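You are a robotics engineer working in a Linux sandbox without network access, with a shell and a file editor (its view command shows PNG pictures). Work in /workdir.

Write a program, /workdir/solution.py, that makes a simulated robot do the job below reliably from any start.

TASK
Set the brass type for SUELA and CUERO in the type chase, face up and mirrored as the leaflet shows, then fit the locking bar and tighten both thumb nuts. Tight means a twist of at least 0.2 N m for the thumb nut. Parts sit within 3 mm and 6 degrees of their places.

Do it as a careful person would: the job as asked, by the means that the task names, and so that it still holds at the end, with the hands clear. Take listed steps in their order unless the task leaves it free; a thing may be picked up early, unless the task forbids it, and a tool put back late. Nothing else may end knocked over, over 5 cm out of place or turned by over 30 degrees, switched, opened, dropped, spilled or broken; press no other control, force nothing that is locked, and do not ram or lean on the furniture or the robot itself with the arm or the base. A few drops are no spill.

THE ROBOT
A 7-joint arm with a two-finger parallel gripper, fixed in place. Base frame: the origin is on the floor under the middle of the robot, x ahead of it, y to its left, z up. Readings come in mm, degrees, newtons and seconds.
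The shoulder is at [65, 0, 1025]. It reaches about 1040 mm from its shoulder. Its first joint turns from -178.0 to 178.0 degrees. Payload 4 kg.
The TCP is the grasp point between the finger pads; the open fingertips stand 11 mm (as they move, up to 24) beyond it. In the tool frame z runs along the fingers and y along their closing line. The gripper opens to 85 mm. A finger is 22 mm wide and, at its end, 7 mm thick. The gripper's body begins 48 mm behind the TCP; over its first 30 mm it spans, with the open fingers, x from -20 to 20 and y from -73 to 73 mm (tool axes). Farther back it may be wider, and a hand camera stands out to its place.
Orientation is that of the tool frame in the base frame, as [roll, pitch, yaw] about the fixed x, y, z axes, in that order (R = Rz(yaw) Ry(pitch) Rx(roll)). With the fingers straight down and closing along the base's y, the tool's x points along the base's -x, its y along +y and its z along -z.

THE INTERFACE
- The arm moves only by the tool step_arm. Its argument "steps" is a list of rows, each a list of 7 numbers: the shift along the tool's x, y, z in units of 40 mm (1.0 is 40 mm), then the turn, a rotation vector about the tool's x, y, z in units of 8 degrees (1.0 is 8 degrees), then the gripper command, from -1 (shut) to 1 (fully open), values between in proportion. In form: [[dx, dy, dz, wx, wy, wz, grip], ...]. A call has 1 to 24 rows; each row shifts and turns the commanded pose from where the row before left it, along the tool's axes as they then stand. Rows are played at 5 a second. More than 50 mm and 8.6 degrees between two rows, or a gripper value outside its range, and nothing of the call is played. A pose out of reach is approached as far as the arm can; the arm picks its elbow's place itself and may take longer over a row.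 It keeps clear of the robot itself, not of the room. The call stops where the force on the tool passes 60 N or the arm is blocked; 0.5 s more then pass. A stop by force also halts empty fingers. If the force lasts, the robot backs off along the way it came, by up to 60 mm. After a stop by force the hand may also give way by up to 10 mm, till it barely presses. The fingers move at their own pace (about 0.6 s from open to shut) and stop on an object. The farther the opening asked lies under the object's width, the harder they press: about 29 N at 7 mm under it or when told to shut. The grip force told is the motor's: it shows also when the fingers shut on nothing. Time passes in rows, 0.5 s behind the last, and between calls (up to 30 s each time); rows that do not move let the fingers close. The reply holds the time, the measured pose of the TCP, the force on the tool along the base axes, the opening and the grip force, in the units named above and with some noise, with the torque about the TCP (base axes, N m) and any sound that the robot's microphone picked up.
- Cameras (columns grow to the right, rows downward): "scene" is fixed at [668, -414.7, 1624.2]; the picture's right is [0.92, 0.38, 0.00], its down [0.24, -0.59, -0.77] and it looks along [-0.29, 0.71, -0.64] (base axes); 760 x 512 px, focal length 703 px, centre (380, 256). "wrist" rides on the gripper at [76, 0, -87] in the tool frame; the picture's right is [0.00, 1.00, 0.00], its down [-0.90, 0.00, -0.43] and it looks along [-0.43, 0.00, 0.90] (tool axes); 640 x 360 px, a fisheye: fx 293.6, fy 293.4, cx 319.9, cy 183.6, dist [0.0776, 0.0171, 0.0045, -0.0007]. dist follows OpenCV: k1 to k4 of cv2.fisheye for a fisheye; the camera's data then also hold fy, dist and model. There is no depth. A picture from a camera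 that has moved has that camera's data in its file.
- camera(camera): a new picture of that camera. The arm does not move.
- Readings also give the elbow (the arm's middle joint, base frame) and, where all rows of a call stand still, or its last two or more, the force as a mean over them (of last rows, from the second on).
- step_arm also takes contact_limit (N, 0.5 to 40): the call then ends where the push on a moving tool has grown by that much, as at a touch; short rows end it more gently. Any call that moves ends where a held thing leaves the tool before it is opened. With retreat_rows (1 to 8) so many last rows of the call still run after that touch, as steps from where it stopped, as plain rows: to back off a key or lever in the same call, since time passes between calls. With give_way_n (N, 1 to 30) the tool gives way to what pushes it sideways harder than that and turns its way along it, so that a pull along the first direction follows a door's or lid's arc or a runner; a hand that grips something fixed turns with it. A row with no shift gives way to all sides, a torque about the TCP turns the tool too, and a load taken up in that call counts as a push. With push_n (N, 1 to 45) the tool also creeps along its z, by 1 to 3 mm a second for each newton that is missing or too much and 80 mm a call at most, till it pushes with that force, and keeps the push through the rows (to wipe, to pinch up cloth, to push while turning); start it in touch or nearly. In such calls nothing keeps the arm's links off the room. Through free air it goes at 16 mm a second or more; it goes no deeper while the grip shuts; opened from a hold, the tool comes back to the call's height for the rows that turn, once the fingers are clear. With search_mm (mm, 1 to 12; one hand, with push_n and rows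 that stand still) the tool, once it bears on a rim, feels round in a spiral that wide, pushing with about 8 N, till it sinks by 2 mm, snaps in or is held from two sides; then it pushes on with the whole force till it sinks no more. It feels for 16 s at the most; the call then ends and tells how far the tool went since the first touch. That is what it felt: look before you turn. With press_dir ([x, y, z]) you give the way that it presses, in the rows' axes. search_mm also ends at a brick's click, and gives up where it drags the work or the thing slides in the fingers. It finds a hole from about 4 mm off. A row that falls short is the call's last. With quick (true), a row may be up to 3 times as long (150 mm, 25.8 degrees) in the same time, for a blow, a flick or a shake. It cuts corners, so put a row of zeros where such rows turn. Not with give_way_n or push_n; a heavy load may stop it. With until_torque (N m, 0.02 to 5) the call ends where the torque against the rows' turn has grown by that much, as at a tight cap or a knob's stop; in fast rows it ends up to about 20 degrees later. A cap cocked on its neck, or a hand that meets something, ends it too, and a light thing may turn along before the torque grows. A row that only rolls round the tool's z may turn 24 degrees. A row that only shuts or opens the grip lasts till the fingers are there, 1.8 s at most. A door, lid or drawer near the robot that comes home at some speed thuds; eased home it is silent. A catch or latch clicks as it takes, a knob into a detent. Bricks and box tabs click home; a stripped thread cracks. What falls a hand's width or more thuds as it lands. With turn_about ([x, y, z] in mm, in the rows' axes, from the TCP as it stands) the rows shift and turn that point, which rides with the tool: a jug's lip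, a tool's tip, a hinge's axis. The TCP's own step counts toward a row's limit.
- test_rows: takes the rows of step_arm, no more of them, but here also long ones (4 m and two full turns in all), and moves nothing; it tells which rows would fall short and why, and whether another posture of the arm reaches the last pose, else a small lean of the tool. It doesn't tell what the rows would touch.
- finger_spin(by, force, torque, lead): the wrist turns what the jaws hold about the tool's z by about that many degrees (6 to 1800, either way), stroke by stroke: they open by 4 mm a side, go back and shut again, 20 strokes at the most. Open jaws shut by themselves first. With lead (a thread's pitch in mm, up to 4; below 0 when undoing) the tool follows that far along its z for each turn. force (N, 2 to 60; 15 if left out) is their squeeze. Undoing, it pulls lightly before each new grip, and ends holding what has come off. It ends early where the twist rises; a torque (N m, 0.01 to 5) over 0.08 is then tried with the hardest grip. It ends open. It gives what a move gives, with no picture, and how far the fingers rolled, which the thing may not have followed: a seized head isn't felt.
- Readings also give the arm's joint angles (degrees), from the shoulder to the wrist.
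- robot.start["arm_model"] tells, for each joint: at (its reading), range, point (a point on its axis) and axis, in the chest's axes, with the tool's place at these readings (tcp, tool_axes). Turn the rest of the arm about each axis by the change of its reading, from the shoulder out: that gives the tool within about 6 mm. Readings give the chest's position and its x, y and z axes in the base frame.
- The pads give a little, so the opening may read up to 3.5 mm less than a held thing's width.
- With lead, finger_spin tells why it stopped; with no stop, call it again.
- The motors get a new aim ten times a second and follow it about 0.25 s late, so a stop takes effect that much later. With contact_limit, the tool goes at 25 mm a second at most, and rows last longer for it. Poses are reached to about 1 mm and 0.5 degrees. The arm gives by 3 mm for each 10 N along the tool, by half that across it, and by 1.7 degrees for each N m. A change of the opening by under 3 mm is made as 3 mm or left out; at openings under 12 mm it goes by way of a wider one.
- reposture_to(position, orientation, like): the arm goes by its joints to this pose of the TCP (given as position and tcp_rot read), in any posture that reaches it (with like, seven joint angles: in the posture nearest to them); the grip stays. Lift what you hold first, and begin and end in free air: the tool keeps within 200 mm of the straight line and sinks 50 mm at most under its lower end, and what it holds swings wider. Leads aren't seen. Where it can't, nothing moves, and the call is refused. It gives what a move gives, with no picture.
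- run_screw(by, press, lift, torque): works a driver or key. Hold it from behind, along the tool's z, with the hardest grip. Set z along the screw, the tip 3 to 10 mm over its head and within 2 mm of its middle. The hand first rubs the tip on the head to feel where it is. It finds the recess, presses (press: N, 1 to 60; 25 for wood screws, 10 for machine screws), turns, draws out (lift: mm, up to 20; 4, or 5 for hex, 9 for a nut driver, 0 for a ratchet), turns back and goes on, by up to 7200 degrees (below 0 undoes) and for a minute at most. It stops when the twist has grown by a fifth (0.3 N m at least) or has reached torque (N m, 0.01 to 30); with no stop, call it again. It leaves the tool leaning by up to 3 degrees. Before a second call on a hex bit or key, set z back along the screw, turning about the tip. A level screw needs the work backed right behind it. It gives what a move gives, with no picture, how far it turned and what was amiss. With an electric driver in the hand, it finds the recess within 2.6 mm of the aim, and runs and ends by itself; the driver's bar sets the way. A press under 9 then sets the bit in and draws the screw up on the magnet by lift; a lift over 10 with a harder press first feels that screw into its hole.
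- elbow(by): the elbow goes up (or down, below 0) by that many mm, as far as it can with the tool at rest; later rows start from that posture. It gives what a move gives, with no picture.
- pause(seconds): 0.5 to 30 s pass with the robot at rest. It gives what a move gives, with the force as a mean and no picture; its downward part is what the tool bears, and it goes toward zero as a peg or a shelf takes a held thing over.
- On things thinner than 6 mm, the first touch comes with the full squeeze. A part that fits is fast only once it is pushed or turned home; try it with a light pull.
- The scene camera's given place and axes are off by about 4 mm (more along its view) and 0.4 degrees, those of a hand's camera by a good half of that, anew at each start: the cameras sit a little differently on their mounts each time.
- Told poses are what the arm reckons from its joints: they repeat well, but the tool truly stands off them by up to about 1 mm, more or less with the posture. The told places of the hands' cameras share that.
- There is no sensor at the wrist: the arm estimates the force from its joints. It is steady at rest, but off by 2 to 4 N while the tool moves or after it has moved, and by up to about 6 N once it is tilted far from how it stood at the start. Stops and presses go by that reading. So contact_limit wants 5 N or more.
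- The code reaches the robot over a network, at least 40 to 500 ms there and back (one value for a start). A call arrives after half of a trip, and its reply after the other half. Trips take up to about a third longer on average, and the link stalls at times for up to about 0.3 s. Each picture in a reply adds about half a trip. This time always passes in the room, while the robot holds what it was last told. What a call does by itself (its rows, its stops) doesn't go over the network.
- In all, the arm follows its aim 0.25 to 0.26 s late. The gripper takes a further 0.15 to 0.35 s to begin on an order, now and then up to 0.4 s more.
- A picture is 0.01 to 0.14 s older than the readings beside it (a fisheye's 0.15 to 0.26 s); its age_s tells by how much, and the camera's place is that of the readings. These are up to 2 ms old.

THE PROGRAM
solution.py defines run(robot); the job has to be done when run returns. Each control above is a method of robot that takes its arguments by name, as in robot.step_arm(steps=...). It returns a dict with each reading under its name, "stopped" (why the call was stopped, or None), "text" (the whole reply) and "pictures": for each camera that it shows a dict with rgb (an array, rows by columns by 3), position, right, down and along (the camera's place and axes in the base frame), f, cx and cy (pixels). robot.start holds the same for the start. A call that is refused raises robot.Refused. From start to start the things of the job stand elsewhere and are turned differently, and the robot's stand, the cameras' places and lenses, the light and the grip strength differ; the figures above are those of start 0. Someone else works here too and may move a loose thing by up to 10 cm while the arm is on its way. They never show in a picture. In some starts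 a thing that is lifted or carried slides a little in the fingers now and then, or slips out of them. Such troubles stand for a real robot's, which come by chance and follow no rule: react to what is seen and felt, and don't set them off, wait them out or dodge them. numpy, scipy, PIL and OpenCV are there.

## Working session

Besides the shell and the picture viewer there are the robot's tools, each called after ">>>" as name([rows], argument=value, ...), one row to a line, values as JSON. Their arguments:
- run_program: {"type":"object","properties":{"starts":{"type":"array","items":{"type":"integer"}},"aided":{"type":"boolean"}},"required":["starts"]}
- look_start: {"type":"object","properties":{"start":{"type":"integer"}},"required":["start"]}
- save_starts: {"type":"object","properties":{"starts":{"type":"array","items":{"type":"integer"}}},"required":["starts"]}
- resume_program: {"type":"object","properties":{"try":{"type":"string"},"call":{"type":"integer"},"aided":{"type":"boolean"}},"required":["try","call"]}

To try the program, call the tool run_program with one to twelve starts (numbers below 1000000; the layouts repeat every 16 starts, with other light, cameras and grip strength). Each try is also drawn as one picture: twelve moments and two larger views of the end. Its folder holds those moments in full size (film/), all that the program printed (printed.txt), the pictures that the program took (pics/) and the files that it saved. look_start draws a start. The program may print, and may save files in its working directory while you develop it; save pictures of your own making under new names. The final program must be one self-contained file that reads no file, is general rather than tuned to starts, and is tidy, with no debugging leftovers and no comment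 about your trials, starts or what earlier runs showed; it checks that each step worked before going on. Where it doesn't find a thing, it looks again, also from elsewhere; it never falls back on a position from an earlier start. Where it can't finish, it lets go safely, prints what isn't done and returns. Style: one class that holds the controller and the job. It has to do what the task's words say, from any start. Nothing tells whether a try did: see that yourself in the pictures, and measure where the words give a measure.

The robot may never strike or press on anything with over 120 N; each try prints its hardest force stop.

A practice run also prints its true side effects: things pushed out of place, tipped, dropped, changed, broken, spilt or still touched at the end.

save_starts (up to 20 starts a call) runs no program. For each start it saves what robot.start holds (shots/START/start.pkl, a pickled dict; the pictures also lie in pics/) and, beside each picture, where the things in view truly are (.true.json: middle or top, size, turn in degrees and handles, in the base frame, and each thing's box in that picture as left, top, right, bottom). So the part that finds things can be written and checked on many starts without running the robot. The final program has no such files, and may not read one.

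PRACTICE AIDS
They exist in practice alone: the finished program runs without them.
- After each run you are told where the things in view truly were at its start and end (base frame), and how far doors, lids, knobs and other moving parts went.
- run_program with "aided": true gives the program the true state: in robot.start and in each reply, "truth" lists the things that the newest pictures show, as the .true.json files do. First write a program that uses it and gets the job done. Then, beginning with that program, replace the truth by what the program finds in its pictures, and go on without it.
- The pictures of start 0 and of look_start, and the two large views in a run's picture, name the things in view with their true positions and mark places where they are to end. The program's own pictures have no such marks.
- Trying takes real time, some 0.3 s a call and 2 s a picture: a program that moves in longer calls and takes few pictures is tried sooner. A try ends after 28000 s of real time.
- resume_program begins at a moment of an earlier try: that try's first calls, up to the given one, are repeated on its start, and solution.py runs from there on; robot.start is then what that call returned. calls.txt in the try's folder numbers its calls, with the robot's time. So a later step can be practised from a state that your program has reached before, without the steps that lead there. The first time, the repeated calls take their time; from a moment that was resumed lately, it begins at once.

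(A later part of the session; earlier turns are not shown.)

```bash
cd /workdir; sed -n 1,480p src/main.py
```

```text
"""Set SUELA and CUERO in the type chase, fit the locking bar and tighten both thumb nuts.

Lengths are in mm and angles in degrees. A thing is a record with its kind, the middle p of its
body and its axes R in the base frame. The chase's x runs along its rows, its y away from its handle.
"""
import itertools
from collections import Counter
from types import SimpleNamespace as Record

import cv2
import numpy as np
from scipy import ndimage
from scipy.optimize import least_squares
from scipy.spatial.transform import Rotation
from scipy.special import ndtr

X, Y, Z = np.eye(3)

# The robot.
SHOULDER = np.array([65., 0., 1025.])
UPPER_ARM, FOREARM = 421, 314
TOOL_LENGTH = 310           # from the wrist's middle to the TCP
REACH = 718                 # from the shoulder to the wrist's middle
TIP = 24                    # from the TCP to the tips of nearly shut fingers
# Points on a finger as it opens and shuts: how far outside the thing gripped, and how far behind the tip.
FINGER = [(0, 0), (6, 0), (11.5, 0), (17.5, 6), (0, 12), (9, 12), (17.5, 14), (18, 24), (22, 36), (36, 48), (36, 64)]
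BENCH_GUESS = 740           # where the search for the bench's height begins
MOUNT_LEEWAY = [6, 6, 6, .7, .7, .7]    # how far the wrist camera may sit off its told place and axes
CARRY = 92                  # height of the TCP over the bench on its ways
PITCHES = (0, 20, 28, 36, 44, 50, 55, -35)  # at which the hand still clears the bench

# The chase and its parts.
ROWS = [Record(word="SUELA", y=19., half=40.5), Record(word="CUERO", y=-19., half=41.9)]
POCKET_HALF_WIDTH, POCKET_DEPTH = 10.55, 7.
STUD_X, STUD_HEIGHT = 80., 22.
WIDTH = dict(S=15, U=17, E=14, L=13, A=19, C=16, R=16, O=18, M=20, T=13)
SIZE = {kind: np.array(size, float) for kind, size in dict(
    {char: (width, 20, 23) for char, width in WIDTH.items()},
    chase=(200, 80, 19), bar=(186, 16, 9), nut=(26, 26, 15)).items()}
RELIEF, STROKE = 1.5, 1.52  # height and half width of a letter's raised stroke
COLLAR = 6                  # how far a thumb nut's collar stands out under its disc
PARTS = Counter([*"SUELA", *"CUERO", "bar", "nut", "nut"])
THREAD = 1.                 # how far a thumb nut sinks in a turn
TWIST, MOST_TWIST = .22, .4  # N m that a thumb nut has to resist, and at which the hand stops driving it

CORNERS = np.array(list(itertools.product((-.5, .5), repeat=3)))
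SIDES = Rotation.from_rotvec([0 * X, 90 * X, 180 * X, -90 * X, 90 * Y, -90 * Y], degrees=True).as_matrix()
ON_LEVEL = np.array([[1, 0, 0, 0, 0, 0], [0, 1, 0, 0, 0, 0], [0, 0, 0, 0, 0, 1.]])


def turn(axis, degrees):
    return Rotation.from_rotvec(np.multiply(axis, degrees), degrees=True).as_matrix()


def turn_between(first, second):
    return Rotation.from_matrix(first.T @ second).as_rotvec(degrees=True)


def bearing(vector):
    return np.degrees(np.arctan2(vector[1], vector[0]))


def wrap(degrees):
    return (degrees + 180) % 360 - 180


def unit(vector):
    return vector / np.linalg.norm(vector, axis=-1, keepdims=True)


def at_height(point, z):
    return np.array([point[0], point[1], z])


def brass(tint):
    """How brass-like log colours are: about 0.5 for brass, 0.2 for wood, 0 for grey or green."""
    red, green, blue = np.moveaxis(tint, -1, 0)
    return green - blue - np.maximum(.5 * (red - green), 1.2 * (green - red))


def hand_axes(heading, pitch=0, roll=0):
    """Fingers down and the camera toward the heading; a pitch swings the fingertips that way."""
    return turn(Z, heading) @ turn(Y, -pitch) @ turn(X, 180 + roll)


def lattice(half, pitch):
    ticks = np.arange(-round(half / pitch), round(half / pitch) + 1) * pitch
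    x, y = np.meshgrid(ticks, ticks)
    return np.stack([x, y, 0 * x], -1)


def ring(radius, count):
    angles = np.arange(count) * 2 * np.pi / count
    return radius * np.column_stack([np.cos(angles), np.sin(angles), 0 * angles])


def arc(x, y, a, b, start, end):
    angles = np.radians(np.linspace(start, end, 40))
    return list(zip(x + a * np.cos(angles), y + b * np.sin(angles)))


STROKES = {
    "S": [arc(0, 3.5, 4.7, 3.5, 26, 270) + arc(0, -3.5, 4.7, 3.5, 90, -154)],
    "U": [[(-5.8, 7)] + arc(0, -1.9, 5.8, 5.1, 180, 360) + [(5.8, 7)]],
    "E": [[(4.3, 7), (-4.3, 7), (-4.3, -7), (4.3, -7)], [(-4.3, 0), (2.2, 0)]],
    "L": [[(-3.9, 7), (-3.9, -7), (3.9, -7)]],
    "A": [[(-6.6, -6.9), (0, 6.9), (6.6, -6.9)], [(-4.5, -2.7), (4.5, -2.7)]],
    "C": [arc(.9, 0, 6, 7, 46, 314)],
    "R": [[(-5.1, -7), (-5.1, 7)] + arc(0, 3.2, 5.1, 3.8, 90, -90) + [(-5.1, -.6)], [(0, -.6), (5.1, -7)]],
    "O": [arc(0, 0, 6.2, 7, 0, 360)],
    "M": [[(-7.5, -7), (-7.5, 7), (0, -2.6), (7.5, 7), (7.5, -7)]],
    "T": [[(-3.4, 7), (3.4, 7)], [(0, 7), (0, -7)]],
}


class TypeSetter:
    """The arm's controller, its eyes and the job. A step that fails raises RuntimeError."""

    def __init__(self, robot):
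        self.robot = robot
        self.gap = 85.
        self.held = None            # the thing in the fingers, with its pose in the tool frame
        self.read(robot.start, anew=True)
        self.eye = (robot.start["pictures"]["wrist"]["position"] - self.p) @ self.R
        self.mount = np.zeros(6)    # shift and turn of the wrist camera from its told place
        self.level = BENCH_GUESS
        self.chase = None
        self.loose = []             # parts that stand about on the bench
        self.fitted = []            # parts in the chase, with their poses in its frame
        self.mirages = []           # parts seen from afar that a close look did not bear out
        self.missed = []            # grasps that came to nothing
        self.handled = False        # whether any part has been in the fingers
        self.white = {}
        self.random = np.random.default_rng(0)
        self.glyphs = {char: self.draw_glyph(strokes) for char, strokes in STROKES.items()}
        self.outlines = self.draw_outlines()
        self.solids = {kind: self.draw_solid(kind) for kind in SIZE}

    # ------------------------------------------------------------------ the arm

    def read(self, reply, anew=False):
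        """Take in a reply; anew, the commanded pose is taken to be the measured one."""
        self.reply = reply
        self.p = np.array(reply["position"], float)
        self.R = Rotation.from_euler("xyz", reply["tcp_rot"], degrees=True).as_matrix()
        if anew or np.linalg.norm(self.p - self.aim) > 4:
            self.aim, self.aim_R = self.p, self.R
        else:
            self.aim = self.aim + .2 * (self.p - self.aim)
            self.aim_R = self.aim_R @ turn(turn_between(self.aim_R, self.R), .5)
        if self.held and reply["opening"] < self.held.width - 4:
            kind, self.held = self.held.kind, None
            raise RuntimeError(f"{kind} slipped out of the fingers")

    def play(self, path, **options):
        """Go through the poses of a path; tell whether a touch ended the move."""
        for first in range(0, len(path), 24):
            rows = []
            for p, R in path[first:first + 24]:
                rows.append(np.r_[(p - self.aim) @ self.aim_R / 40, turn_between(self.aim_R, R) / 8,
                                  self.gap / 42.5 - 1].tolist())
                self.aim, self.aim_R = p, R
            reply = self.robot.step_arm(steps=rows, **options)
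            self.read(reply, anew=bool(reply["stopped"]) or "push_n" in options)
            if reply["stopped"]:
                if not options:
                    raise RuntimeError(reply["stopped"])
                return True
        return False

    def glide(self, p, R=None, step=None, **options):
        """Go straight to a pose."""
        start, start_R = self.aim, self.aim_R
        spin = turn_between(start_R, start_R if R is None else R)
        step = step or (25 if self.held else 45)
        count = int(np.ceil(max(np.linalg.norm(p - start) / step, np.linalg.norm(spin) / 7, 1)))
        return self.play([(start + (p - start) * share, start_R @ turn(spin, share))
                          for share in np.arange(1, count + 1) / count], **options)

    def feel(self, p, R=None, step=1.5, limit=6):
        """Creep to a pose; tell whether the tool touched something on its way."""
        return self.glide(p, R, step, contact_limit=limit)

    def roll(self, degrees, step=22, **options):
        """Roll the hand about its fingers."""
        angles = np.linspace(0, degrees, 2 + int(abs(degrees) / step))[1:]
        return self.play([(self.aim, self.aim_R @ turn(Z, angle)) for angle in angles], **options)

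    def grip(self, gap):
        self.gap = gap
        self.play([(self.aim, self.aim_R)])

    def rise(self):
        if self.aim[2] < self.level + CARRY - 2:
            self.glide(at_height(self.aim, self.level + CARRY), step=15)

    @staticmethod
    def wrist(p, R):
        """The wrist's place from the shoulder, and the hand's heading from the arm's plane, at a pose."""
        arm = p - TOOL_LENGTH * R[:, 2] - SHOULDER
        return arm, wrap(bearing(R[:, 0]) - bearing(arm))

    def reachable(self, p, R):
        """Whether the arm spans a pose, and a leaning hand keeps the last joint off its stops."""
        arm, twist = self.wrist(at_height(p, max(p[2], self.level + CARRY)), R)
        span = np.linalg.norm(arm)
        if span > REACH or np.hypot(*arm[:2]) < 255 or abs(twist) > 163:
            return False
        droop = np.arccos((span ** 2 + FOREARM ** 2 - UPPER_ARM ** 2) / (2 * span * FOREARM)) - np.arcsin(arm[2] / span)
        forearm = np.cos(droop) * unit(at_height(arm, 0)) - np.sin(droop) * Z
        return R[2, 2] < -.9 or max(abs(twist) + 15, abs(bearing(forearm @ R))) < 140

    def travel(self, p, R):
        """Go to a pose over the tops of things; the hand turns at the end that is nearer to the robot."""
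        self.rise()
        over = at_height(p, max(p[2], self.level + CARRY))
        (arm, twist), (goal_arm, goal_twist) = self.wrist(self.aim, self.aim_R), self.wrist(over, R)
        joints = self.reply["joint angles"]
        awkward = abs(joints[2]) > 25 or joints[1] < -10
        if abs(goal_twist - twist) > 20 or awkward and np.linalg.norm(goal_arm - arm) > 70:
            hub = min(arm, goal_arm, key=lambda a: np.hypot(*a[:2]))
            azimuth = bearing(hub)
            hub = at_height(SHOULDER + hub * min(1, 620 / np.hypot(*hub[:2])), max(over[2], self.aim[2]))
            self.glide(hub, hand_axes(azimuth + twist))
            angles = Rotation.from_matrix(hand_axes(azimuth + goal_twist)).as_euler("xyz", degrees=True)
            try:
                self.read(self.robot.reposture_to(position=hub.tolist(), orientation=angles.tolist(),
                                                  like=[float(azimuth), 30, 0, 90, 0, 60, float(goal_twist)]), anew=True)
            except self.robot.Refused:
                self.play([(hub, hand_axes(azimuth + step))
                           for step in np.linspace(twist, goal_twist, 2 + int(abs(goal_twist - twist) / 7))])
        self.glide(over, R)
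        if p[2] < over[2] - 1:
            self.glide(p, R, step=15)
        if np.linalg.norm(self.p - p) > 6 or np.linalg.norm(turn_between(self.R, R)) > 4:
            raise RuntimeError("the arm fell short of its goal")

    # ------------------------------------------------------------------ pictures

    def make_view(self, picture, name):
        """A picture with its camera, and the boxes that hide things in it."""
        gap, tip = self.reply["opening"], TIP - 13 * (self.reply["opening"] / 85) ** 3
        fingers = [(self.p + self.R @ [0, side * (gap / 2 + reach), tip - back - 40], self.R, np.array(size))
                   for side in (-1, 1) for reach, back, size in ((4, 0, (22, 8, 80)), (18, 24, (28, 36, 80)))]
        view = Record(name=name, rgb=np.asarray(picture["rgb"], np.float32), dist=picture.get("dist"),
                      told=self.p + self.R @ self.eye if name == "wrist" else np.array(picture["position"], float),
                      told_R=np.column_stack([picture["right"], picture["down"], picture["along"]]),
                      focal=np.array([picture["f"], picture.get("fy", picture["f"])]),
                      middle=np.array([picture["cx"], picture["cy"]]), fingers=fingers)
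        return self.mounted(view, self.mount if name == "wrist" else np.zeros(6))

    @staticmethod
    def mounted(view, mount):
        view.p, view.R = view.told + view.told_R @ mount[:3], view.told_R @ turn(mount[3:], 1)
        return view

    def look(self, name="wrist"):
        self.read(self.robot.pause(seconds=.5))
        return self.make_view(self.robot.camera(camera=name)["pictures"][name], name)

    @staticmethod
    def project(view, points):
        local = (points - view.p) @ view.R
        if view.dist is None:
            return view.middle + view.focal * local[..., :2] / np.maximum(local[..., 2:], 1)
        radius = np.hypot(local[..., :1], local[..., 1:2]) + 1e-9
        angle = np.arctan2(radius, local[..., 2:])
        bent = angle * np.polyval([*view.dist[::-1], 1], angle ** 2)
        return view.middle + view.focal * local[..., :2] * bent / radius

    def sample(self, view, points):
        """The colours at a grid of points; NaN outside the picture."""
        pixels = self.project(view, points).astype(np.float32)
        return cv2.remap(view.rgb, pixels, None, cv2.INTER_LINEAR, borderValue=(np.nan,) * 3)

    @staticmethod
    def hidden(view, points, boxes, margin=1.5):
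        """Which points lie behind any of the boxes (middle, axes, size)."""
        behind = np.zeros(points.shape[:-1], bool)
        for p, R, size in boxes:
            eye, rays, half = (view.p - p) @ R, (points - view.p) @ R + 1e-9, size / 2 + margin
            ends = np.stack([(-half - eye) / rays, (half - eye) / rays])
            behind |= ends.min(0).max(-1) < np.minimum(ends.max(0).min(-1), 1)
        return behind

    def tint(self, view, points):
        """Log colours at a grid of points, relative to the bare bench; unseen points are black."""
        colours = cv2.GaussianBlur(np.nan_to_num(self.sample(view, points)), (0, 0), .8)
        if view.name not in self.white:
            ring = lattice(170, 5)
            radius = np.linalg.norm(ring, axis=-1)
            around = self.sample(view, at_height(self.chase.p, self.level) + ring)[(radius > 110) & (radius < 170)]
            self.white[view.name] = np.nanmedian(around, 0)
        return np.log((colours + 3) / (self.white[view.name] + 3))

    # ------------------------------------------------------------------ the bench

    def map_cells(self):
        return at_height(self.map_middle, self.level) + lattice(520, 2.5)

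    def bare_bench(self, view):
        """Where on the map the picture shows bare bench."""
        tint = self.tint(view, self.map_cells())
        light = tint.mean(2)
        hue = np.linalg.norm(cv2.GaussianBlur(tint - light[..., None], (0, 0), 1.5), axis=2)
        rough = cv2.morphologyEx(light, cv2.MORPH_GRADIENT, np.ones((3, 3)))
        bare = ndimage.binary_opening((abs(light) < .5) & (hue < .04) & (rough < .08), np.ones((3, 3)))
        labels, count = ndimage.label(bare)
        return labels == 1 + np.argmax(np.bincount(labels.ravel(), minlength=count + 2)[1:])

    def map_bench(self, view):
        """Add a picture to the map that tells how far a place lies off the open bench."""
        self.bench = self.bench | self.bare_bench(view)
        near = ndimage.binary_fill_holes(ndimage.distance_transform_edt(~self.bench) < 20)
        self.off_bench = 2.5 * ndimage.distance_transform_edt(ndimage.distance_transform_edt(near) < 20)
        cells = lattice(520, 2.5)
        behind, aside = cells @ self.back, cells @ np.cross(self.back, Z)
        self.depth = behind[(self.off_bench > 0) & (behind > 60) & (abs(aside) < 160)].min(initial=400)

    def on_map(self, chart, points):
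        cells = (np.atleast_2d(points) - self.map_middle + 520) / 2.5
        return ndimage.map_coordinates(chart, [cells[:, 1], cells[:, 0]], order=1, mode="nearest")

    def overhang(self, points):
        """How far points reach over whatever stands behind the work."""
        return (points - self.map_middle) @ self.back - self.depth

    # ------------------------------------------------------------------ chase, bar and nuts: by their outlines

    @staticmethod
    def draw_outlines():
        """Per kind, rows of: a point on a top edge, its outward normal and the depth of the wall under it."""
        def box(y, half_x, half_y, outward, wall, corner):
            for side in (-1, 1):
                for x in np.linspace(corner - half_x, half_x - corner, int(half_x / 3.5)):
                    yield x, y + side * half_y, 0, side * outward, wall
                for across in np.linspace(corner - half_y, half_y - corner, max(4, int(half_y / 3))):
                    yield side * half_x, y + across, side * outward, 0, wall

        def circle(x, radius, outward, wall, count):
            for cos, sin, _ in ring(1, count):
                yield x + radius * cos, radius * sin, outward * cos, outward * sin, wall

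        edges = dict(
            chase=[box(0, 100, 40, 1, 18, 8)] + [box(r.y, r.half, POCKET_HALF_WIDTH, -1, 6, 4) for r in ROWS],
            bar=[box(0, 93, 8, 1, 9, 4)] + [circle(x, 4.2, -1, 9, 10) for x in (-STUD_X, STUD_X)],
            nut=[circle(0, 12.8, 1, 15, 28), circle(0, 3.3, -1, 15, 8)])
        return {kind: np.insert([row for part in parts for row in part], [2, 4], [SIZE[kind][2] / 2, 0], axis=1)
                for kind, parts in edges.items()}

    def search_outline(self, view, kind, middle, half, count=1, pitch=2.):
        """The likeliest poses of a chase, bar or nut on the bench round a place."""
        height = SIZE[kind][2]
        grid = at_height(middle, self.level + height) + lattice(half, pitch)
        colours = self.sample(view, grid)
        useful = np.isfinite(colours[..., 0])
        if kind == "bar":
            useful &= self.on_map(self.off_bench, grid.reshape(-1, 3)).reshape(useful.shape) == 0
        colours = np.log(cv2.GaussianBlur(np.nan_to_num(colours), (0, 0), .7) + 3)
        light = colours.mean(2)
        edges = np.tanh(np.hypot(*np.gradient(light)) / .05) * ndimage.binary_erosion(useful, iterations=4)
        stencil = lattice(130, pitch)
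        x, y = stencil[..., 0], stencil[..., 1]
        offsets = stencil[..., None, :2] - self.outlines[kind][:, :2]
        normals = self.outlines[kind][:, 3:5]
        across, along = (offsets * normals).sum(-1), (offsets * normals[:, ::-1] * [1, -1]).sum(-1)
        drawing = (np.exp(-.5 * (across / pitch) ** 2) * (abs(along) < 4)).max(-1)
        if kind == "chase":
            red = np.clip(3 * (colours[..., 0] - colours[..., 1]) - .6, 0, 1)
            handle = 2. * ((abs(x) < 8) & (y < -55) & (y > -125))
            layers, yaws, box = [(edges, drawing), (red, handle)], range(0, 360, 3), (abs(x) < 112) & (y < 52)
        elif kind == "bar":
            layers, yaws, box = [(edges, drawing)], range(0, 180, 2), (abs(x) < 103) & (abs(y) < 20)
        else:
            dark = np.clip(ndimage.percentile_filter(light, 70, int(50 / pitch)) - light, 0, .6)
            layers, yaws, box = [(dark, 1. * (np.hypot(x, y) < 13))], [0], np.hypot(x, y) < 24
        kernels = [np.float32((pattern - pattern[box].mean()) * box) for _, pattern in layers]
        best, best_yaw = np.full(light.shape, -np.inf), np.zeros(light.shape)
        for yaw in yaws:
            spin = cv2.getRotationMatrix2D((len(x) // 2,) * 2, -yaw, 1)
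            score = sum(cv2.filter2D(np.float32(layer), -1, cv2.warpAffine(kernel, spin, x.shape),
                                     borderType=cv2.BORDER_CONSTANT) for (layer, _), kernel in zip(layers, kernels))
            best_yaw[score > best] = yaw
            best = np.maximum(best, score)
        peaks = np.argwhere(best == ndimage.maximum_filter(best, int(25 / pitch)))
        peaks = sorted(map(tuple, peaks), key=lambda cell: -best[cell])[:count]
        return [Record(kind=kind, p=grid[cell] - height / 2 * Z, R=turn(Z, best_yaw[cell])) for cell in peaks]

    def find_edges(self, view, thing, reach, boxes):
        """Where a thing's edges lie in a picture, within reach pixels of where its pose puts them.

        Returns the pixels, the edges' normals there, which were found and which were in sight."""
        outline, up = self.outlines[thing.kind], thing.R[:, 2]
        points, normals = thing.p + outline[:, :3] @ thing.R.T, outline[:, 3:6] @ thing.R.T
        pixels = self.project(view, points)
        along = unit(self.project(view, points + np.cross(up, normals)) - pixels)
        across = along[:, ::-1] * [-1, 1]

        def offset(shift):
            return ((self.project(view, points + shift) - pixels) * across).sum(1, keepdims=True)

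        across *= np.sign(offset(normals))
        bevel = offset(-.3 * normals)
        foot = np.maximum(np.maximum(offset(-outline[:, 6:] * up), offset(-.3 * up)), 0)
        steps = np.arange(-reach - 4, reach + 4.01, .25)
        length = 1 if thing.kind == "nut" else 3
        spots = (pixels[:, None, None] + steps[:, None, None] * across[:, None, None]
                 + np.arange(-length, length + 1)[:, None] * along[:, None, None])
        profiles = ndimage.map_coordinates(view.rgb.mean(2), [spots[..., 1], spots[..., 0]], order=1, cval=np.nan)
        window = np.arange(-4, 4.01, .25)
        top, beyond = ndtr(bevel - window), ndtr(window - foot)
        shapes = np.linalg.qr(np.stack([top + .25 * (1 - top - beyond), beyond + 1e-3 * window], 2))[0]
        cuts = np.lib.stride_tricks.sliding_window_view(profiles.mean(2), len(window), axis=1)
        spread = cuts.var(2) * len(window)
        score = (spread - (cuts ** 2).sum(2) + ((cuts @ shapes) ** 2).sum(2)) / (spread + 9 * len(window))
        seen = np.isfinite(score).all(1) & ~self.hidden(view, points, view.fingers + boxes)
        score = np.nan_to_num(score)
        peak = score.argmax(1).clip(1, score.shape[1] - 2)
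        before, best, after = (score[np.arange(len(peak)), peak + k] for k in (-1, 0, 1))
        shift = (peak + np.clip(.5 * (before - after) / (before - 2 * best + after - 1e-9), -1, 1)) * .25 - reach
        return pixels + shift[:, None] * across, across, seen & (best > .55) & (abs(shift) < reach - .3), seen

    @staticmethod
    def shifted(thing, motion):
        return Record(kind=thing.kind, p=thing.p + motion[:3], R=turn(motion[3:], 1) @ thing.R)

    def fit_outline(self, views, thing, reaches=(6, 4, 2, 2), freedom=ON_LEVEL, boxes=(), calibrate=False):
        """Fit a thing's pose to its edges, and the camera's mount with it if asked.

        The result's score is the share of the edges in sight that lie where they should."""
        points, free = self.outlines[thing.kind][:, :3], len(freedom)
        values = np.r_[np.zeros(free), self.mount if calibrate else []]
        leeway = np.r_[np.full(free, 30), MOUNT_LEEWAY if calibrate else []]

        def misses(trial):
            posed = self.shifted(thing, trial[:free] @ freedom)
            placed = posed.p + points @ posed.R.T
            seeing = [self.mounted(view, trial[free:]) if calibrate else view for view in views]
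            return np.concatenate([((self.project(view, placed) - pixels) * across).sum(1)[found]
                                   for view, (pixels, across, found, _) in zip(seeing, edges)])

        def costs(trial):
            miss, scale = misses(trial), .2 * reach
            return np.r_[np.sign(miss) * scale * np.sqrt(np.log1p((miss / scale) ** 2)), trial / leeway]

        for reach in reaches:
            now = self.shifted(thing, values[:free] @ freedom)
            edges = [self.find_edges(view, now, reach, list(boxes)) for view in views]
            values = least_squares(costs, values, max_nfev=30).x
        result = self.shifted(thing, values[:free] @ freedom)
        result.score = (abs(misses(values)) < 1).sum() / max(sum(seen.sum() for *_, seen in edges), len(points) / 3)
        result.mount = values[free:]
        return result

    # ------------------------------------------------------------------ type: by a drawing of the block

    @staticmethod
    def draw_glyph(strokes):
        """The distance from the mirrored glyph's edge, ten cells to the millimetre."""
        sheet = np.full((301, 301), 255, np.uint8)
        lines = [np.int32(np.rint((np.array(stroke) * [-10, 10] + 150) * 8)) for stroke in strokes]
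        cv2.polylines(sheet, lines, False, 0, shift=3)
        return cv2.distanceTransform(sheet, cv2.DIST_L2, cv2.DIST_MASK_PRECISE) / 10 - STROKE

    def glyph_distance(self, char, points):
        cells = [points[..., 1] * 10 + 150, points[..., 0] * 10 + 150]
        return ndimage.map_coordinates(self.glyphs[char], cells, order=1, mode="nearest")

    def draw_block(self, block, eye, axes, rays, blur):
        """How much of each ray falls on the stroke, its flank, the block's three near faces and the ground."""
        def cover(corners):
            hull = corners[cv2.convexHull(np.float32(corners), returnPoints=False)[:, 0]]
            normals = (np.roll(hull, -1, 0) - hull)[:, ::-1] * [1, -1]
            normals /= np.linalg.norm(normals, axis=1, keepdims=True) + 1e-9
            return ndtr(((normals * hull).sum(1) - rays[:, :2] @ normals.T).min(1) / blur)

        size = SIZE[block.kind]
        corners = (block.p + (CORNERS * (size - RELIEF * Z) - RELIEF / 2 * Z) @ block.R.T - eye) @ axes
        corners = corners[:, :2] / corners[:, 2:] * rays[0, 2]
        eye, local = (eye - block.p) @ block.R, rays @ axes.T @ block.R
```

```bash
cd /workdir; sed -n 480,940p src/main.py
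```

```text
        eye, local = (eye - block.p) @ block.R, rays @ axes.T @ block.R
        facing = abs(eye) > size / 2
        body = cover(corners)
        faces = np.array([cover(corners[CORNERS[:, k] * eye[k] >= 0]) * facing[k] for k in range(3)])
        faces *= body / (faces.sum(0) + 1e-6)
        depths = [self.glyph_distance(block.kind, eye + local * (size[2] / 2 - down - eye[2]) / local[:, 2:])
                  for down in (0, RELIEF / 2, RELIEF)]
        stroke, raised = (ndtr(-depth / blur) * (eye[2] > size[2] / 2) for depth in (depths[0], np.min(depths, 0)))
        return np.column_stack([stroke, raised - stroke, *(faces * (1 - raised)), (1 - body) * (1 - raised)])

    def fit_blocks(self, view, guesses, freedom=ON_LEVEL * [1, 1, 1, 4, 4, 4], boxes=(), face_only=False):
        """Fit guessed blocks to the same patch of a picture, each region with a free colour; the best comes first."""
        middle = np.mean([guess.p for guess in guesses], 0)
        distance, forward = np.linalg.norm(middle - view.p), unit(middle - view.p)
        right = unit(np.cross(view.R[:, 1], forward))
        axes = np.column_stack([right, np.cross(forward, right), forward])
        pixel = distance / view.focal[0]
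        rays = lattice(24, max(pixel, .5)) + distance * Z
        colours, rays = self.sample(view, view.p + rays @ axes.T).reshape(-1, 3), rays.reshape(-1, 3)
        drawings = np.array([self.draw_block(guess, view.p, axes, rays, 2) for guess in guesses])
        inside = drawings[..., [0, 1, 4]].sum(2).max(0) > .5 if face_only else drawings[..., 5].min(0) < .93
        use = inside & np.isfinite(colours[:, 0])
        use &= ~self.hidden(view, view.p + rays @ axes.T, view.fingers + list(boxes), .8)
        if use.sum() < .6 * inside.sum():
            return []
        rays, colours = rays[use], np.sqrt(colours[use] + 4)
        colours -= colours.mean(0)
        colours /= np.linalg.norm(colours)

        def misses(block):
            regions = self.draw_block(block, view.p, axes, rays, max(.95 * pixel, .35))
            regions = np.c_[regions, regions[:, :1] * rays[:, :2] / 10, regions[:, 5:] * rays[:, :2] / 10]
            block.shades = np.linalg.solve(regions.T @ regions + .5 * np.eye(10), regions.T @ colours)
            miss = (colours - regions @ block.shades).ravel()
            block.score = 1 - miss @ miss
            return miss

        def descend(block):
            miss = misses(block)
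            for _ in range(10):
                slopes = np.column_stack([(misses(self.shifted(block, .1 * way)) - miss) / .1 for way in freedom])
                step = -np.linalg.lstsq(slopes, miss, rcond=None)[0].clip(-1.5, 1.5)
                for stride in (2, 1, .4):
                    trial = self.shifted(block, stride * step @ freedom)
                    trial_miss = misses(trial)
                    if trial.score > block.score:
                        block, miss = trial, trial_miss
                        break
                if block is not trial or abs(step).max() < .02:
                    break
            return block

        return sorted((descend(self.shifted(guess, np.zeros(6))) for guess in guesses), key=lambda b: -b.score)

    def guess_type(self, view, spot, radius):
        """Rough poses of the letters that an upright block near a spot may be."""
        grid, face, best = lattice(12 + radius, .7), lattice(9.8, .7), {}
        stencils = {char: np.float32(ndtr(-self.glyph_distance(char, face[:, abs(face[0, :, 0]) <= width / 2]) / .7))
                    for char, width in WIDTH.items()}
        for yaw in range(0, 360, 6):
            R = turn(Z, yaw)
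            red, _, blue = np.nan_to_num(self.sample(view, spot + grid @ R.T)).transpose(2, 0, 1)
            for (cue, patch), char in itertools.product(enumerate((blue, red - .75 * blue)), WIDTH):
                _, score, _, cell = cv2.minMaxLoc(cv2.matchTemplate(patch, stencils[char], cv2.TM_CCOEFF_NORMED))
                if (cue, char) not in best or score > best[cue, char].score:
                    top = spot + R @ grid[tuple(np.add(cell[::-1], np.array(stencils[char].shape) // 2))]
                    best[cue, char] = Record(kind=char, p=top - SIZE[char][2] / 2 * Z, R=R, score=score)
        guesses = []
        for guess in sorted(best.values(), key=lambda guess: -guess.score):
            if len(guesses) < 6 and not any(guess.kind == other.kind and np.linalg.norm(guess.p - other.p) < 2
                                            and guess.R[:, 0] @ other.R[:, 0] > .95 for other in guesses):
                guesses.append(guess)
        for char, swing in (("O", 90), ("A", 120), ("A", -120)):
            guesses += [self.shifted(guess, np.r_[0, 0, 0, 0, 0, swing]) for guess in guesses if guess.kind == char][:1]
        return guesses

    def read_type(self, view, spot, radius=9, expected=()):
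        """The upright letter whose face lies near a spot, or None; an expected letter wins a near tie."""
        fits = self.guess_type(view, spot, radius) + list(expected)
        for count in (len(fits), 3):
            fits = fits and self.fit_blocks(view, fits[:count])
            fits.sort(key=lambda fit: -fit.score - .06 * any(fit.kind == block.kind for block in expected))
        faces = fits and self.fit_blocks(view, fits[:1], face_only=True)
        if not faces or (faces[0].shades[0] - faces[0].shades[4]).sum() < 0:
            return None
        block = fits[0]
        block.score = (block.score + faces[0].score) / 2
        brass = self.rate([view], [self.slopes(view, block.kind)], block.kind, block.p[None], block.R[None])[0]
        return block if block.score > .65 and brass > 30 else None

    def brass_spots(self, view, middle, half):
        """The middles of brass-coloured things round a place."""
        grid = at_height(middle, self.level + 12) + lattice(half, 1.5)
        tint = self.tint(view, grid)
        shade = cv2.GaussianBlur(np.float32(np.clip(brass(tint), 0, .6) * (tint[..., 0] > -1.7)), (0, 0), 4)
        shade = ndimage.white_tophat(shade, 27)
        return grid[(shade == ndimage.maximum_filter(shade, 11)) & (shade > .06)]

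    # ------------------------------------------------------------------ parts in any pose: by their silhouettes

    @staticmethod
    def draw_solid(kind):
        """Pieces of a part's edges, as rows of: middle, stretch, and the normals of the faces left and right."""
        size = SIZE[kind]
        prisms = [(CORNERS[[0, 4, 6, 2]] * size * [1, 1, 0], -size[2] / 2, size[2] / 2)]
        if kind == "nut":
            prisms = [(ring(13, 14), COLLAR - size[2] / 2, size[2] / 2), (ring(6.2, 6), -size[2] / 2, COLLAR - size[2] / 2)]
        pieces = []
        for corners, low, high in prisms:
            sides = np.roll(corners, -1, 0) - corners
            normals = unit(np.cross(sides, Z))
            for corner, side, normal, before in zip(corners, sides, normals, np.roll(normals, 1, 0)):
                for z, edge, left, right in ((high, side, Z, normal), (low, side, normal, -Z),
                                             (low, (high - low) * Z, before, normal)):
                    count = max(1, round(np.linalg.norm(edge) / (8 if kind == "bar" else 4.5)))
                    pieces += [(corner + z * Z + edge * (k + .5) / count, edge / count, left, right) for k in range(count)]
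        return np.array(pieces)

    def slopes(self, view, kind, boxes=()):
        """Per pixel, the slope toward a kind's colour and the run of any edge; blank where known things are."""
        mask = np.ones(view.rgb.shape[:2], np.uint8)
        if kind not in WIDTH:
            cells = self.map_cells()
            near_chase = (abs((cells - self.in_chase(0, -35, 0)) @ self.chase.R) < [125, 105, 30]).all(-1)
            floor = ndimage.binary_erosion(self.bench | near_chase, iterations=2)
            borders = cv2.findContours(np.uint8(floor), cv2.RETR_LIST, cv2.CHAIN_APPROX_NONE)[0]
            mask = cv2.fillPoly(0 * mask, [np.int32(self.project(view, cells[line[:, 0, 1], line[:, 0, 0]]))
                                           for line in borders], 1)
            outline = self.outlines["chase"]
            points = np.vstack([outline[:, :3], outline[:, :3] - outline[:, 6:] * Z])
            along = 4 * np.tile(np.cross(outline[:, 3:6], Z), (2, 1))
            dashes = self.chase.p + np.stack([points - along, points + along], 1) @ self.chase.R.T
            cv2.polylines(mask, np.int32(np.rint(self.project(view, dashes))), False, 0, 3)
            boxes = [*boxes, self.handle()]
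        for p, R, size in view.fingers + list(boxes):
            cv2.fillConvexPoly(mask, cv2.convexHull(np.int32(self.project(view, p + (CORNERS * (size + 2)) @ R.T))), 0)
        tint = np.log((cv2.GaussianBlur(view.rgb, (0, 0), .7) + 12) / (self.white[view.name] + 12))
        light, layers = tint.mean(2), []
        colour = brass(tint) if kind in WIDTH else -light * (kind == "nut")
        for layer, scale, power in ((colour, .08, 1), (light, .04, 2)):
            down, right = np.gradient(layer)
            strength, angle = np.tanh(np.hypot(right, down) / scale) * mask, power * np.arctan2(down, right)
            layers += [strength * np.cos(angle), strength * np.sin(angle)]
        return np.float32(np.dstack(layers))

    def rate(self, views, slopes, kind, p, R):
        """For many poses of a part, how many millimetres of its edges the pictures bear out."""
        solid, total = self.solids[kind], 0
        points, stretch, left, right = (solid[:, k] @ R.transpose(0, 2, 1) for k in range(4))
        points, sharp = points + p[:, None], (solid[:, 2] * solid[:, 3]).sum(1) < .3
        for view, slope in zip(views, slopes):
            start, end = self.project(view, points - stretch / 2), self.project(view, points + stretch / 2)
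            dx, dy = np.moveaxis(end - start, -1, 0)
            sx, sy, cos, sin = np.moveaxis(cv2.remap(slope, np.float32(start + end) / 2, None, cv2.INTER_LINEAR), -1, 0)
            one, other = (((view.p - points) * normal).sum(-1) > 0 for normal in (left, right))
            inward = (sx * dy - sy * dx) * (1. * one - other)
            lines = (cos * (dy ** 2 - dx ** 2) - 2 * sin * dx * dy) / (np.hypot(dx, dy) + 1e-6)
            lines *= np.where(sharp, one | other, one ^ other) * (1 if kind == "bar" else .3)
            total = total + (inward + lines).sum(1) * np.linalg.norm(view.p - p, axis=1) / view.focal[0]
        return total / len(views)

    def scatter(self, kind, places):
        """Poses in which a part may have come to rest at some places."""
        count = len(places)
        angles = self.random.uniform(-180, 180, (count, 3)) * [1, .08 if kind == "bar" else .5, 1]
        heights = self.level + self.random.uniform(4, 44, (count, 1)) * Z
        return places * [1, 1, 0] + heights * Z, Rotation.from_euler("xyz", angles, degrees=True).as_matrix()

    def search_pose(self, views, slopes, kind, spot):
        """The pose of a part near a spot that fits several views best, sought from coarse to fine."""
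        p, R = self.scatter(kind, spot + self.random.normal(0, 16 if kind == "bar" else 6, (3000, 3)))
        levers = np.maximum(np.roll(SIZE[kind], 1), np.roll(SIZE[kind], 2)) / 3
        for blur, keep in ((6, 250), (4, 120), (2.5, 50), (1.5, 16), (.8, 4)):
            blurred = [cv2.GaussianBlur(slope, (0, 0), blur) for slope in slopes]
            score = self.rate(views, blurred, kind, p, R)
            for _ in range(14):
                best = np.argsort(-score)[:keep]
                p, R, score = p[best], R[best], score[best]
                copies = max(1, 200 // keep)
                steps = self.random.normal(0, blur, (keep * copies, 6)) * self.random.uniform(.1, .5, (keep * copies, 1))
                steps *= self.random.random(steps.shape) < .6
                trial_p = np.repeat(p, copies, 0) + steps[:, :3]
                trial_R = np.repeat(R, copies, 0) @ Rotation.from_rotvec(steps[:, 3:] / levers).as_matrix()
                trial = self.rate(views, blurred, kind, trial_p, trial_R)
                best = trial.reshape(keep, copies).argmax(1) + np.arange(keep) * copies
                better = trial[best] > score
                p[better], R[better], score[better] = (each[best[better]] for each in (trial_p, trial_R, trial))
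        best = score.argmax()
        fit = Record(kind=kind, p=p[best], R=R[best], score=score[best], stands=False)
        if kind in WIDTH:
            fit.score *= self.brassiness(views, fit)
        return fit

    def brassiness(self, views, block):
        """How brass-coloured a block's body is in most of the views that show it; about 1 for type."""
        points, shades = block.p + (np.vstack([.6 * CORNERS, .3 * CORNERS]) * SIZE[block.kind]) @ block.R.T, []
        for view in views:
            colours = self.sample(view, points[None])[0]
            seen = np.isfinite(colours[:, 0]) & ~self.hidden(view, points, view.fingers)
            if seen.any():
                shades.append(brass(np.log((colours[seen] + 6) / (self.white[view.name] + 6))).mean())
        return np.median(shades or 0) / .35

    def turn_to_face(self, views, block):
        """Give a block's z to the side that shows a glyph or, if none does, to the side least seen."""
        marks = []
        for side in SIDES:
            size, R = abs(side.T) @ SIZE[block.kind], block.R @ side
            view = max(views, key=lambda view: unit(view.p - block.p) @ R[:, 2])
            facing = unit(view.p - block.p) @ R[:, 2]
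            points = block.p + (lattice(.36, .018) * size + (size[2] / 2 - .7) * Z) @ R.T
            red = np.log(cv2.GaussianBlur(self.sample(view, points)[..., 0], (0, 0), 1) + 10)
            pattern = np.nan_to_num((red - cv2.GaussianBlur(red, (0, 0), 8)).std()) * (facing > .15)
            marks.append((max(pattern, .11), -facing))
        block.R = block.R @ SIDES[marks.index(max(marks))]

    # ------------------------------------------------------------------ finding the work

    def in_chase(self, x, y, over_plate):
        return self.chase.p + self.chase.R @ [x, y, SIZE["chase"][2] / 2 + over_plate]

    def handle(self):
        """The box of the chase's handle."""
        return self.in_chase(0, -84, -8), self.chase.R, np.array([20, 88, 22])

    def boxes(self):
        """The boxes of what is held and of the parts in the chase."""
        boxes = [(self.chase.p + self.chase.R @ part.p, self.chase.R, SIZE[part.kind]) for part in self.fitted]
        if self.held:
            boxes.append((self.p + self.R @ self.held.p, self.R @ self.held.R, SIZE[self.held.kind]))
        return boxes

    def along_rows(self, p):
        """The hand's axes along the chase's rows at a place, the nearer way round first."""
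        ways = [hand_axes(bearing(self.chase.R[:, 0]) + flip) for flip in (0, 180)]
        twist = self.wrist(self.aim, self.aim_R)[1]
        return sorted(ways, key=lambda R: (abs(self.wrist(p, R)[1]) > 140, abs(self.wrist(p, R)[1] - twist)))

    def within_reach(self, p):
        """The nearest place to p at its height that the upright hand reaches, clear of what stands behind the work."""
        p = p - max(0, self.overhang(p) + 25 - (p[2] - self.level - CARRY) / 2) * self.back
        arm = at_height(p - SHOULDER, 0)
        most = np.sqrt((REACH - 15) ** 2 - (p[2] + TOOL_LENGTH - SHOULDER[2]) ** 2)
        return at_height(SHOULDER + unit(arm) * np.clip(np.linalg.norm(arm), 300, most), p[2])

    def spot_chase(self, view):
        """The chase anywhere in a picture, or None."""
        middle = view.p + view.R[:, 2] * (self.level - view.p[2]) / view.R[2, 2]
        self.chase = self.chase or Record(p=middle, R=np.eye(3))
        fit = self.fit_outline([view], self.search_outline(view, "chase", middle, 450)[0], (6, 4, 3, 2))
        return fit if fit.score > .35 else None

    def find_chase(self):
        """Find the chase roughly; where the scene camera does not show it, look from elsewhere."""
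        view = self.make_view(self.robot.start["pictures"]["scene"], "scene")
        found = self.spot_chase(view)
        for swing in (35, -70, 35):
            if found:
                break
            spin = turn(Z, swing)
            self.travel(SHOULDER + spin @ (self.aim - SHOULDER), hand_axes(bearing(self.aim - SHOULDER) + swing))
            view = self.look("scene")
            found = self.spot_chase(view) or self.spot_chase(self.look())
        if not found:
            raise RuntimeError("the chase was not found")
        self.chase, self.map_middle, self.back, self.bench = found, found.p, found.R[:, 1], False
        self.map_bench(view)

    def locate_chase(self):
        """Look at the chase from well above, wherever it has got to."""
        for attempt in range(4):
            above = self.within_reach(self.in_chase(0, 0, 170))
            self.travel(above, self.along_rows(above)[attempt % 2])
            view = self.look()
            fits = [self.fit_outline([view], guess, (8, 6, 4, 2, 2), boxes=self.boxes()[len(self.fitted):])
                    for guess in self.search_outline(view, "chase", self.chase.p, 250, 2)]
            best = max(fits, key=lambda fit: fit.score)
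            if best.score > .35:
                self.chase = best
                return view
            self.chase = self.spot_chase(self.look("scene")) or self.chase
        raise RuntimeError("the chase was not found again")

    def calibrate(self):
        """Feel the chase's height, then fit its pose and the wrist camera's mount to views from three sides."""
        high = self.locate_chase()
        with_height = np.vstack([ON_LEVEL, np.eye(6)[2]])
        self.chase = self.fit_outline([high], self.chase, (8, 4, 2, 2), with_height)
        twist, first = self.wrist(self.aim, self.aim_R)[1], bearing(self.aim_R[:, 0])
        views = []
        for swing, shift in ((0, (-45, 20)), (0, (25, -20)), (90, (-20, 30)), (180, (25, -20)), (180, (-45, 20))):
            R = hand_axes(first - np.sign(twist) * swing)
            self.travel(self.in_chase(0, 0, 78) + R[:, :2] @ shift, R)
            views.append(self.look())
        self.gap = 0
        self.travel(self.in_chase(0, 0, TIP + 14), R)
        if not self.feel(self.in_chase(0, 0, TIP - 12), limit=5):
            raise RuntimeError("the chase was not felt")
        self.level = self.p[2] - TIP - SIZE["chase"][2]
        self.chase.p = at_height(self.chase.p, self.level + SIZE["chase"][2] / 2)
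        self.rise()
        fit = self.fit_outline(views, self.chase, (12, 8, 6, 4, 2, 2), calibrate=True)
        if fit.score < .5:
            raise RuntimeError("the views of the chase disagree")
        self.chase, self.mount = fit, fit.mount

    def check_chase(self, view):
        """Bring the chase's pose up to date from a close view."""
        still, moved = (self.fit_outline([view], self.chase, reaches, boxes=self.boxes())
                        for reaches in ((2, 2), (6, 4, 2, 2)))
        fit = moved if moved.score > still.score + .05 else still
        if fit.score < .45:
            return False
        self.chase = fit
        return True

    def in_range(self, points, margin):
        """Which points lie on the bench or, in front of the leaflet, within a margin of it."""
        return self.on_map(self.off_bench, points) < np.where(self.overhang(points) < 0, margin, 25)

    def scan(self, view):
        """The parts that seem to stand about in a view from above; the plain ones show well and are on the bench."""
        self.map_bench(view)
        middle, found = view.p + view.R[:, 2] * (self.level - view.p[2]) / view.R[2, 2], []
        for spot in self.brass_spots(view, middle, 380):
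            if unit(view.p - spot)[2] > .65 and self.in_range(spot, 130):
                found += filter(None, [self.read_type(view, spot + (view.p - spot) * 11 / (view.p - spot)[2])])
        for kind, count in (("bar", 3), ("nut", 5)):
            fits = [self.fit_outline([view], guess, (4, 2, 2))
                    for guess in self.search_outline(view, kind, middle, 380, count)]
            found += [fit for fit in fits if fit.score > .5]
        for thing in found:
            thing.plain = thing.score > (.85 if thing.kind in WIDTH else .6) and self.in_range(thing.p, 25)[0]
            thing.stands, thing.sure, thing.clearness = True, False, thing.score + unit(view.p - thing.p)[2]
        return [thing for thing in found if self.in_range(thing.p, 130) and not self.among(thing, self.mirages)
                and (abs((thing.p - self.chase.p) @ self.chase.R) > SIZE["chase"] / 2)[:2].any()]

    @staticmethod
    def among(thing, others):
        return any(other.kind == thing.kind and np.linalg.norm(other.p - thing.p) < 8 for other in others)

    def survey(self, close):
        """Add to the list of loose parts, from places high over the bench or, closely, from more and lower ones."""
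        self.rise()
        self.grip(85)
        # The camera looks back from the hand's heading: first toward the end of the bench that is harder to reach.
        R = sorted(self.along_rows(self.chase.p), key=lambda R: R[:, 0] @ (self.chase.p - SHOULDER))[close]
        way = np.sign(R[:, 0] @ self.chase.R[:, 0])
        places = [(way * x, 0) for x in (-270, -110, 50, 210)]
        if close:
            places = [(way * x, y) for y, order in ((-130, 1), (60, -1)) for x in range(-310, 260, 110)[::order]]
        views, found = [], list(self.loose)
        for x, y in places:
            self.travel(self.within_reach(at_height(self.in_chase(x, y, 0), self.level + (160 if close else 230))), R)
            views.append(self.look())
            found += self.scan(views[-1])
        self.loose = []
        for thing in sorted(found, key=lambda thing: (not thing.plain, -thing.clearness)):
            apart = all(np.linalg.norm(thing.p - other.p) > (60 if thing.kind == other.kind == "bar" else 14)
                        for other in self.loose)
            if apart and (thing.plain or thing.kind in self.missing()):
                self.loose.append(thing)
        return views

    def missing(self):
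        return PARTS - Counter(part.kind for part in self.loose + self.fitted)

    def known_boxes(self):
        return self.boxes() + [(thing.p, thing.R, SIZE[thing.kind]) for thing in self.loose]

    def suspects(self, views):
        """Where the missing parts may lie, the likeliest first."""
        places = (self.map_middle + lattice(380, 7)).reshape(-1, 3)
        places, found = places[self.in_range(places, 60)], []
        for kind in {"C" if kind in WIDTH else kind for kind in self.missing()}:
            slopes = [self.slopes(view, kind, self.known_boxes()) for view in views]
            p, R = self.scatter(kind, places)
            score = self.rate(views, [cv2.GaussianBlur(slope, (0, 0), 4) for slope in slopes], kind, p, R)
            for _ in range(5):
                spot = p[score.argmax()]
                score[np.linalg.norm((p - spot)[:, :2], axis=1) < 15 + SIZE[kind][0] / 3] = -np.inf
                fit = self.search_pose(views, slopes, kind, spot)
                found += [] if self.among(fit, found) else [fit]
        found = [fit for fit in found if fit.score > self.least_score(fit.kind) / 5]
        return sorted(found, key=lambda fit: -fit.score / self.least_score(fit.kind))[:4]

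    @staticmethod
    def least_score(kind):
        """How much of its silhouette a part shows in close views."""
        return {"bar": 270, "nut": 40}.get(kind, 28)

    def recognise(self, view, thing, expected=()):
        """What a close view shows at a standing thing's place, or None."""
        if thing.kind in WIDTH:
            return self.read_type(view, thing.p + SIZE[thing.kind][2] / 2 * Z, 12, expected)
        fit = self.fit_outline([view], thing, (12, 8, 4, 2, 2))
        return fit if fit.score > .5 else None

    def confirm(self, views, thing, least):
        """The standing part that so many views agree on near a thing's place, or None."""
        readings = sorted(filter(None, (self.recognise(view, thing) for view in views)), key=lambda seen: -seen.score)
        for seen in readings:
            if sum(other.kind == seen.kind and np.linalg.norm(other.p - seen.p) < 2 for other in readings) >= least:
                return Record(kind=seen.kind, p=seen.p, R=seen.R, stands=True)
        return None

    def examine(self, thing):
        """See from four sides how a part lies near its supposed place; None if nothing like it is there."""
        self.rise()
        self.grip(85)
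        views, way = [], np.sign(self.wrist(self.aim, self.aim_R)[1]) or 1
        for swing, side in ((90, -85), (90, 85), (-90, -85), (-90, 85)):
            R = hand_axes(bearing(thing.p - SHOULDER) + way * swing)
            self.travel(self.within_reach(at_height(thing.p + side * R[:, 1], self.level + CARRY)), R)
            views.append(self.look())
        if thing.stands and (standing := self.confirm(views, thing, 3)):
            return standing
        slopes = [self.slopes(view, thing.kind, self.known_boxes()) for view in views]
        fit = max((self.search_pose(views, slopes, kind, thing.p) for kind in ("LCA" if thing.kind in WIDTH else [thing.kind])),
                  key=lambda fit: fit.score)
        if fit.score < self.least_score(fit.kind):
            return None
        if fit.kind in WIDTH:
            self.turn_to_face(views, fit)
        elif fit.kind == "bar" and fit.R[2, 2] < 0:
            fit.R = fit.R @ turn(X, 180)
        elif fit.kind == "nut" and abs(fit.R[2, 2]) > .9:
            # A flat nut's collar hardly shows, but the height of its disc tells whether the collar is under it.
            disc = fit.p + COLLAR / 2 * fit.R[:, 2]
            if disc[2] < self.level + SIZE["nut"][2]:
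                fit.R = turn(X, 180 * (disc[2] < self.level + SIZE["nut"][2] / 2))
                fit.p = disc - COLLAR / 2 * fit.R[:, 2]
        height = self.level + SIZE[fit.kind][2] / 2
        fit.stands = fit.R[2, 2] > .99 and abs(fit.R[2, 0]) * SIZE[fit.kind][0] < 5 and abs(fit.p[2] - height) < 3
        if fit.stands:
            fit.p, fit.R = at_height(fit.p, height), turn(Z, bearing(fit.R[:, 0]))
        return self.confirm(views, fit, 1) if fit.stands and fit.kind in WIDTH else fit

    # ------------------------------------------------------------------ taking and putting down

    def clearance(self, p, R, width, thing):
        """The least distance from the hand, as it opens and shuts round a thing, to all else."""
        finger = [(x, width / 2 + y, TIP - back) for x in (-11, -4, 4, 11) for y, back in FINGER]
        body = itertools.product((-42, -20, 0, 20, 42, 65, 92), (0, 20, 40), (-80, -105, -130))
        half = np.array([*finger, *body])
        points = p + np.vstack([half, half * [1, -1, 1]]) @ R.T
        boxes = [(other.p, other.R, SIZE[other.kind]) for other in self.loose + [self.chase] if other is not thing]
        boxes += [(self.chase.p + self.chase.R @ part.p, self.chase.R, SIZE[part.kind]) for part in self.fitted]
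        boxes += [(self.in_chase(x, 0, STUD_HEIGHT / 2), self.chase.R, (9, 9, STUD_HEIGHT)) for x in (-STUD_X, STUD_X)]
        middles, axes, sizes = map(np.array, zip(self.handle(), *boxes))
        return (abs((points - middles[:, None]) @ axes) - sizes[:, None] / 2).max(2).min()

    def hand_cost(self, p, R, width, thing=None):
        """How awkward a pose of the hand at the bench is; infinite where the arm does not get there."""
        twist = self.wrist(p, R)[1]
        if not self.reachable(p, R):
            return np.inf
        sides = p + np.array([[96, 0, -87], [0, 60, -60], [0, -60, -60], [0, 0, -260]]) @ R.T
        return (abs(twist - self.wrist(self.aim, self.aim_R)[1]) / 100 + 3 * max(0, self.overhang(sides).max() - 25)
                + 20 * max(0, 3 - self.clearance(p, R, width, thing)))
```

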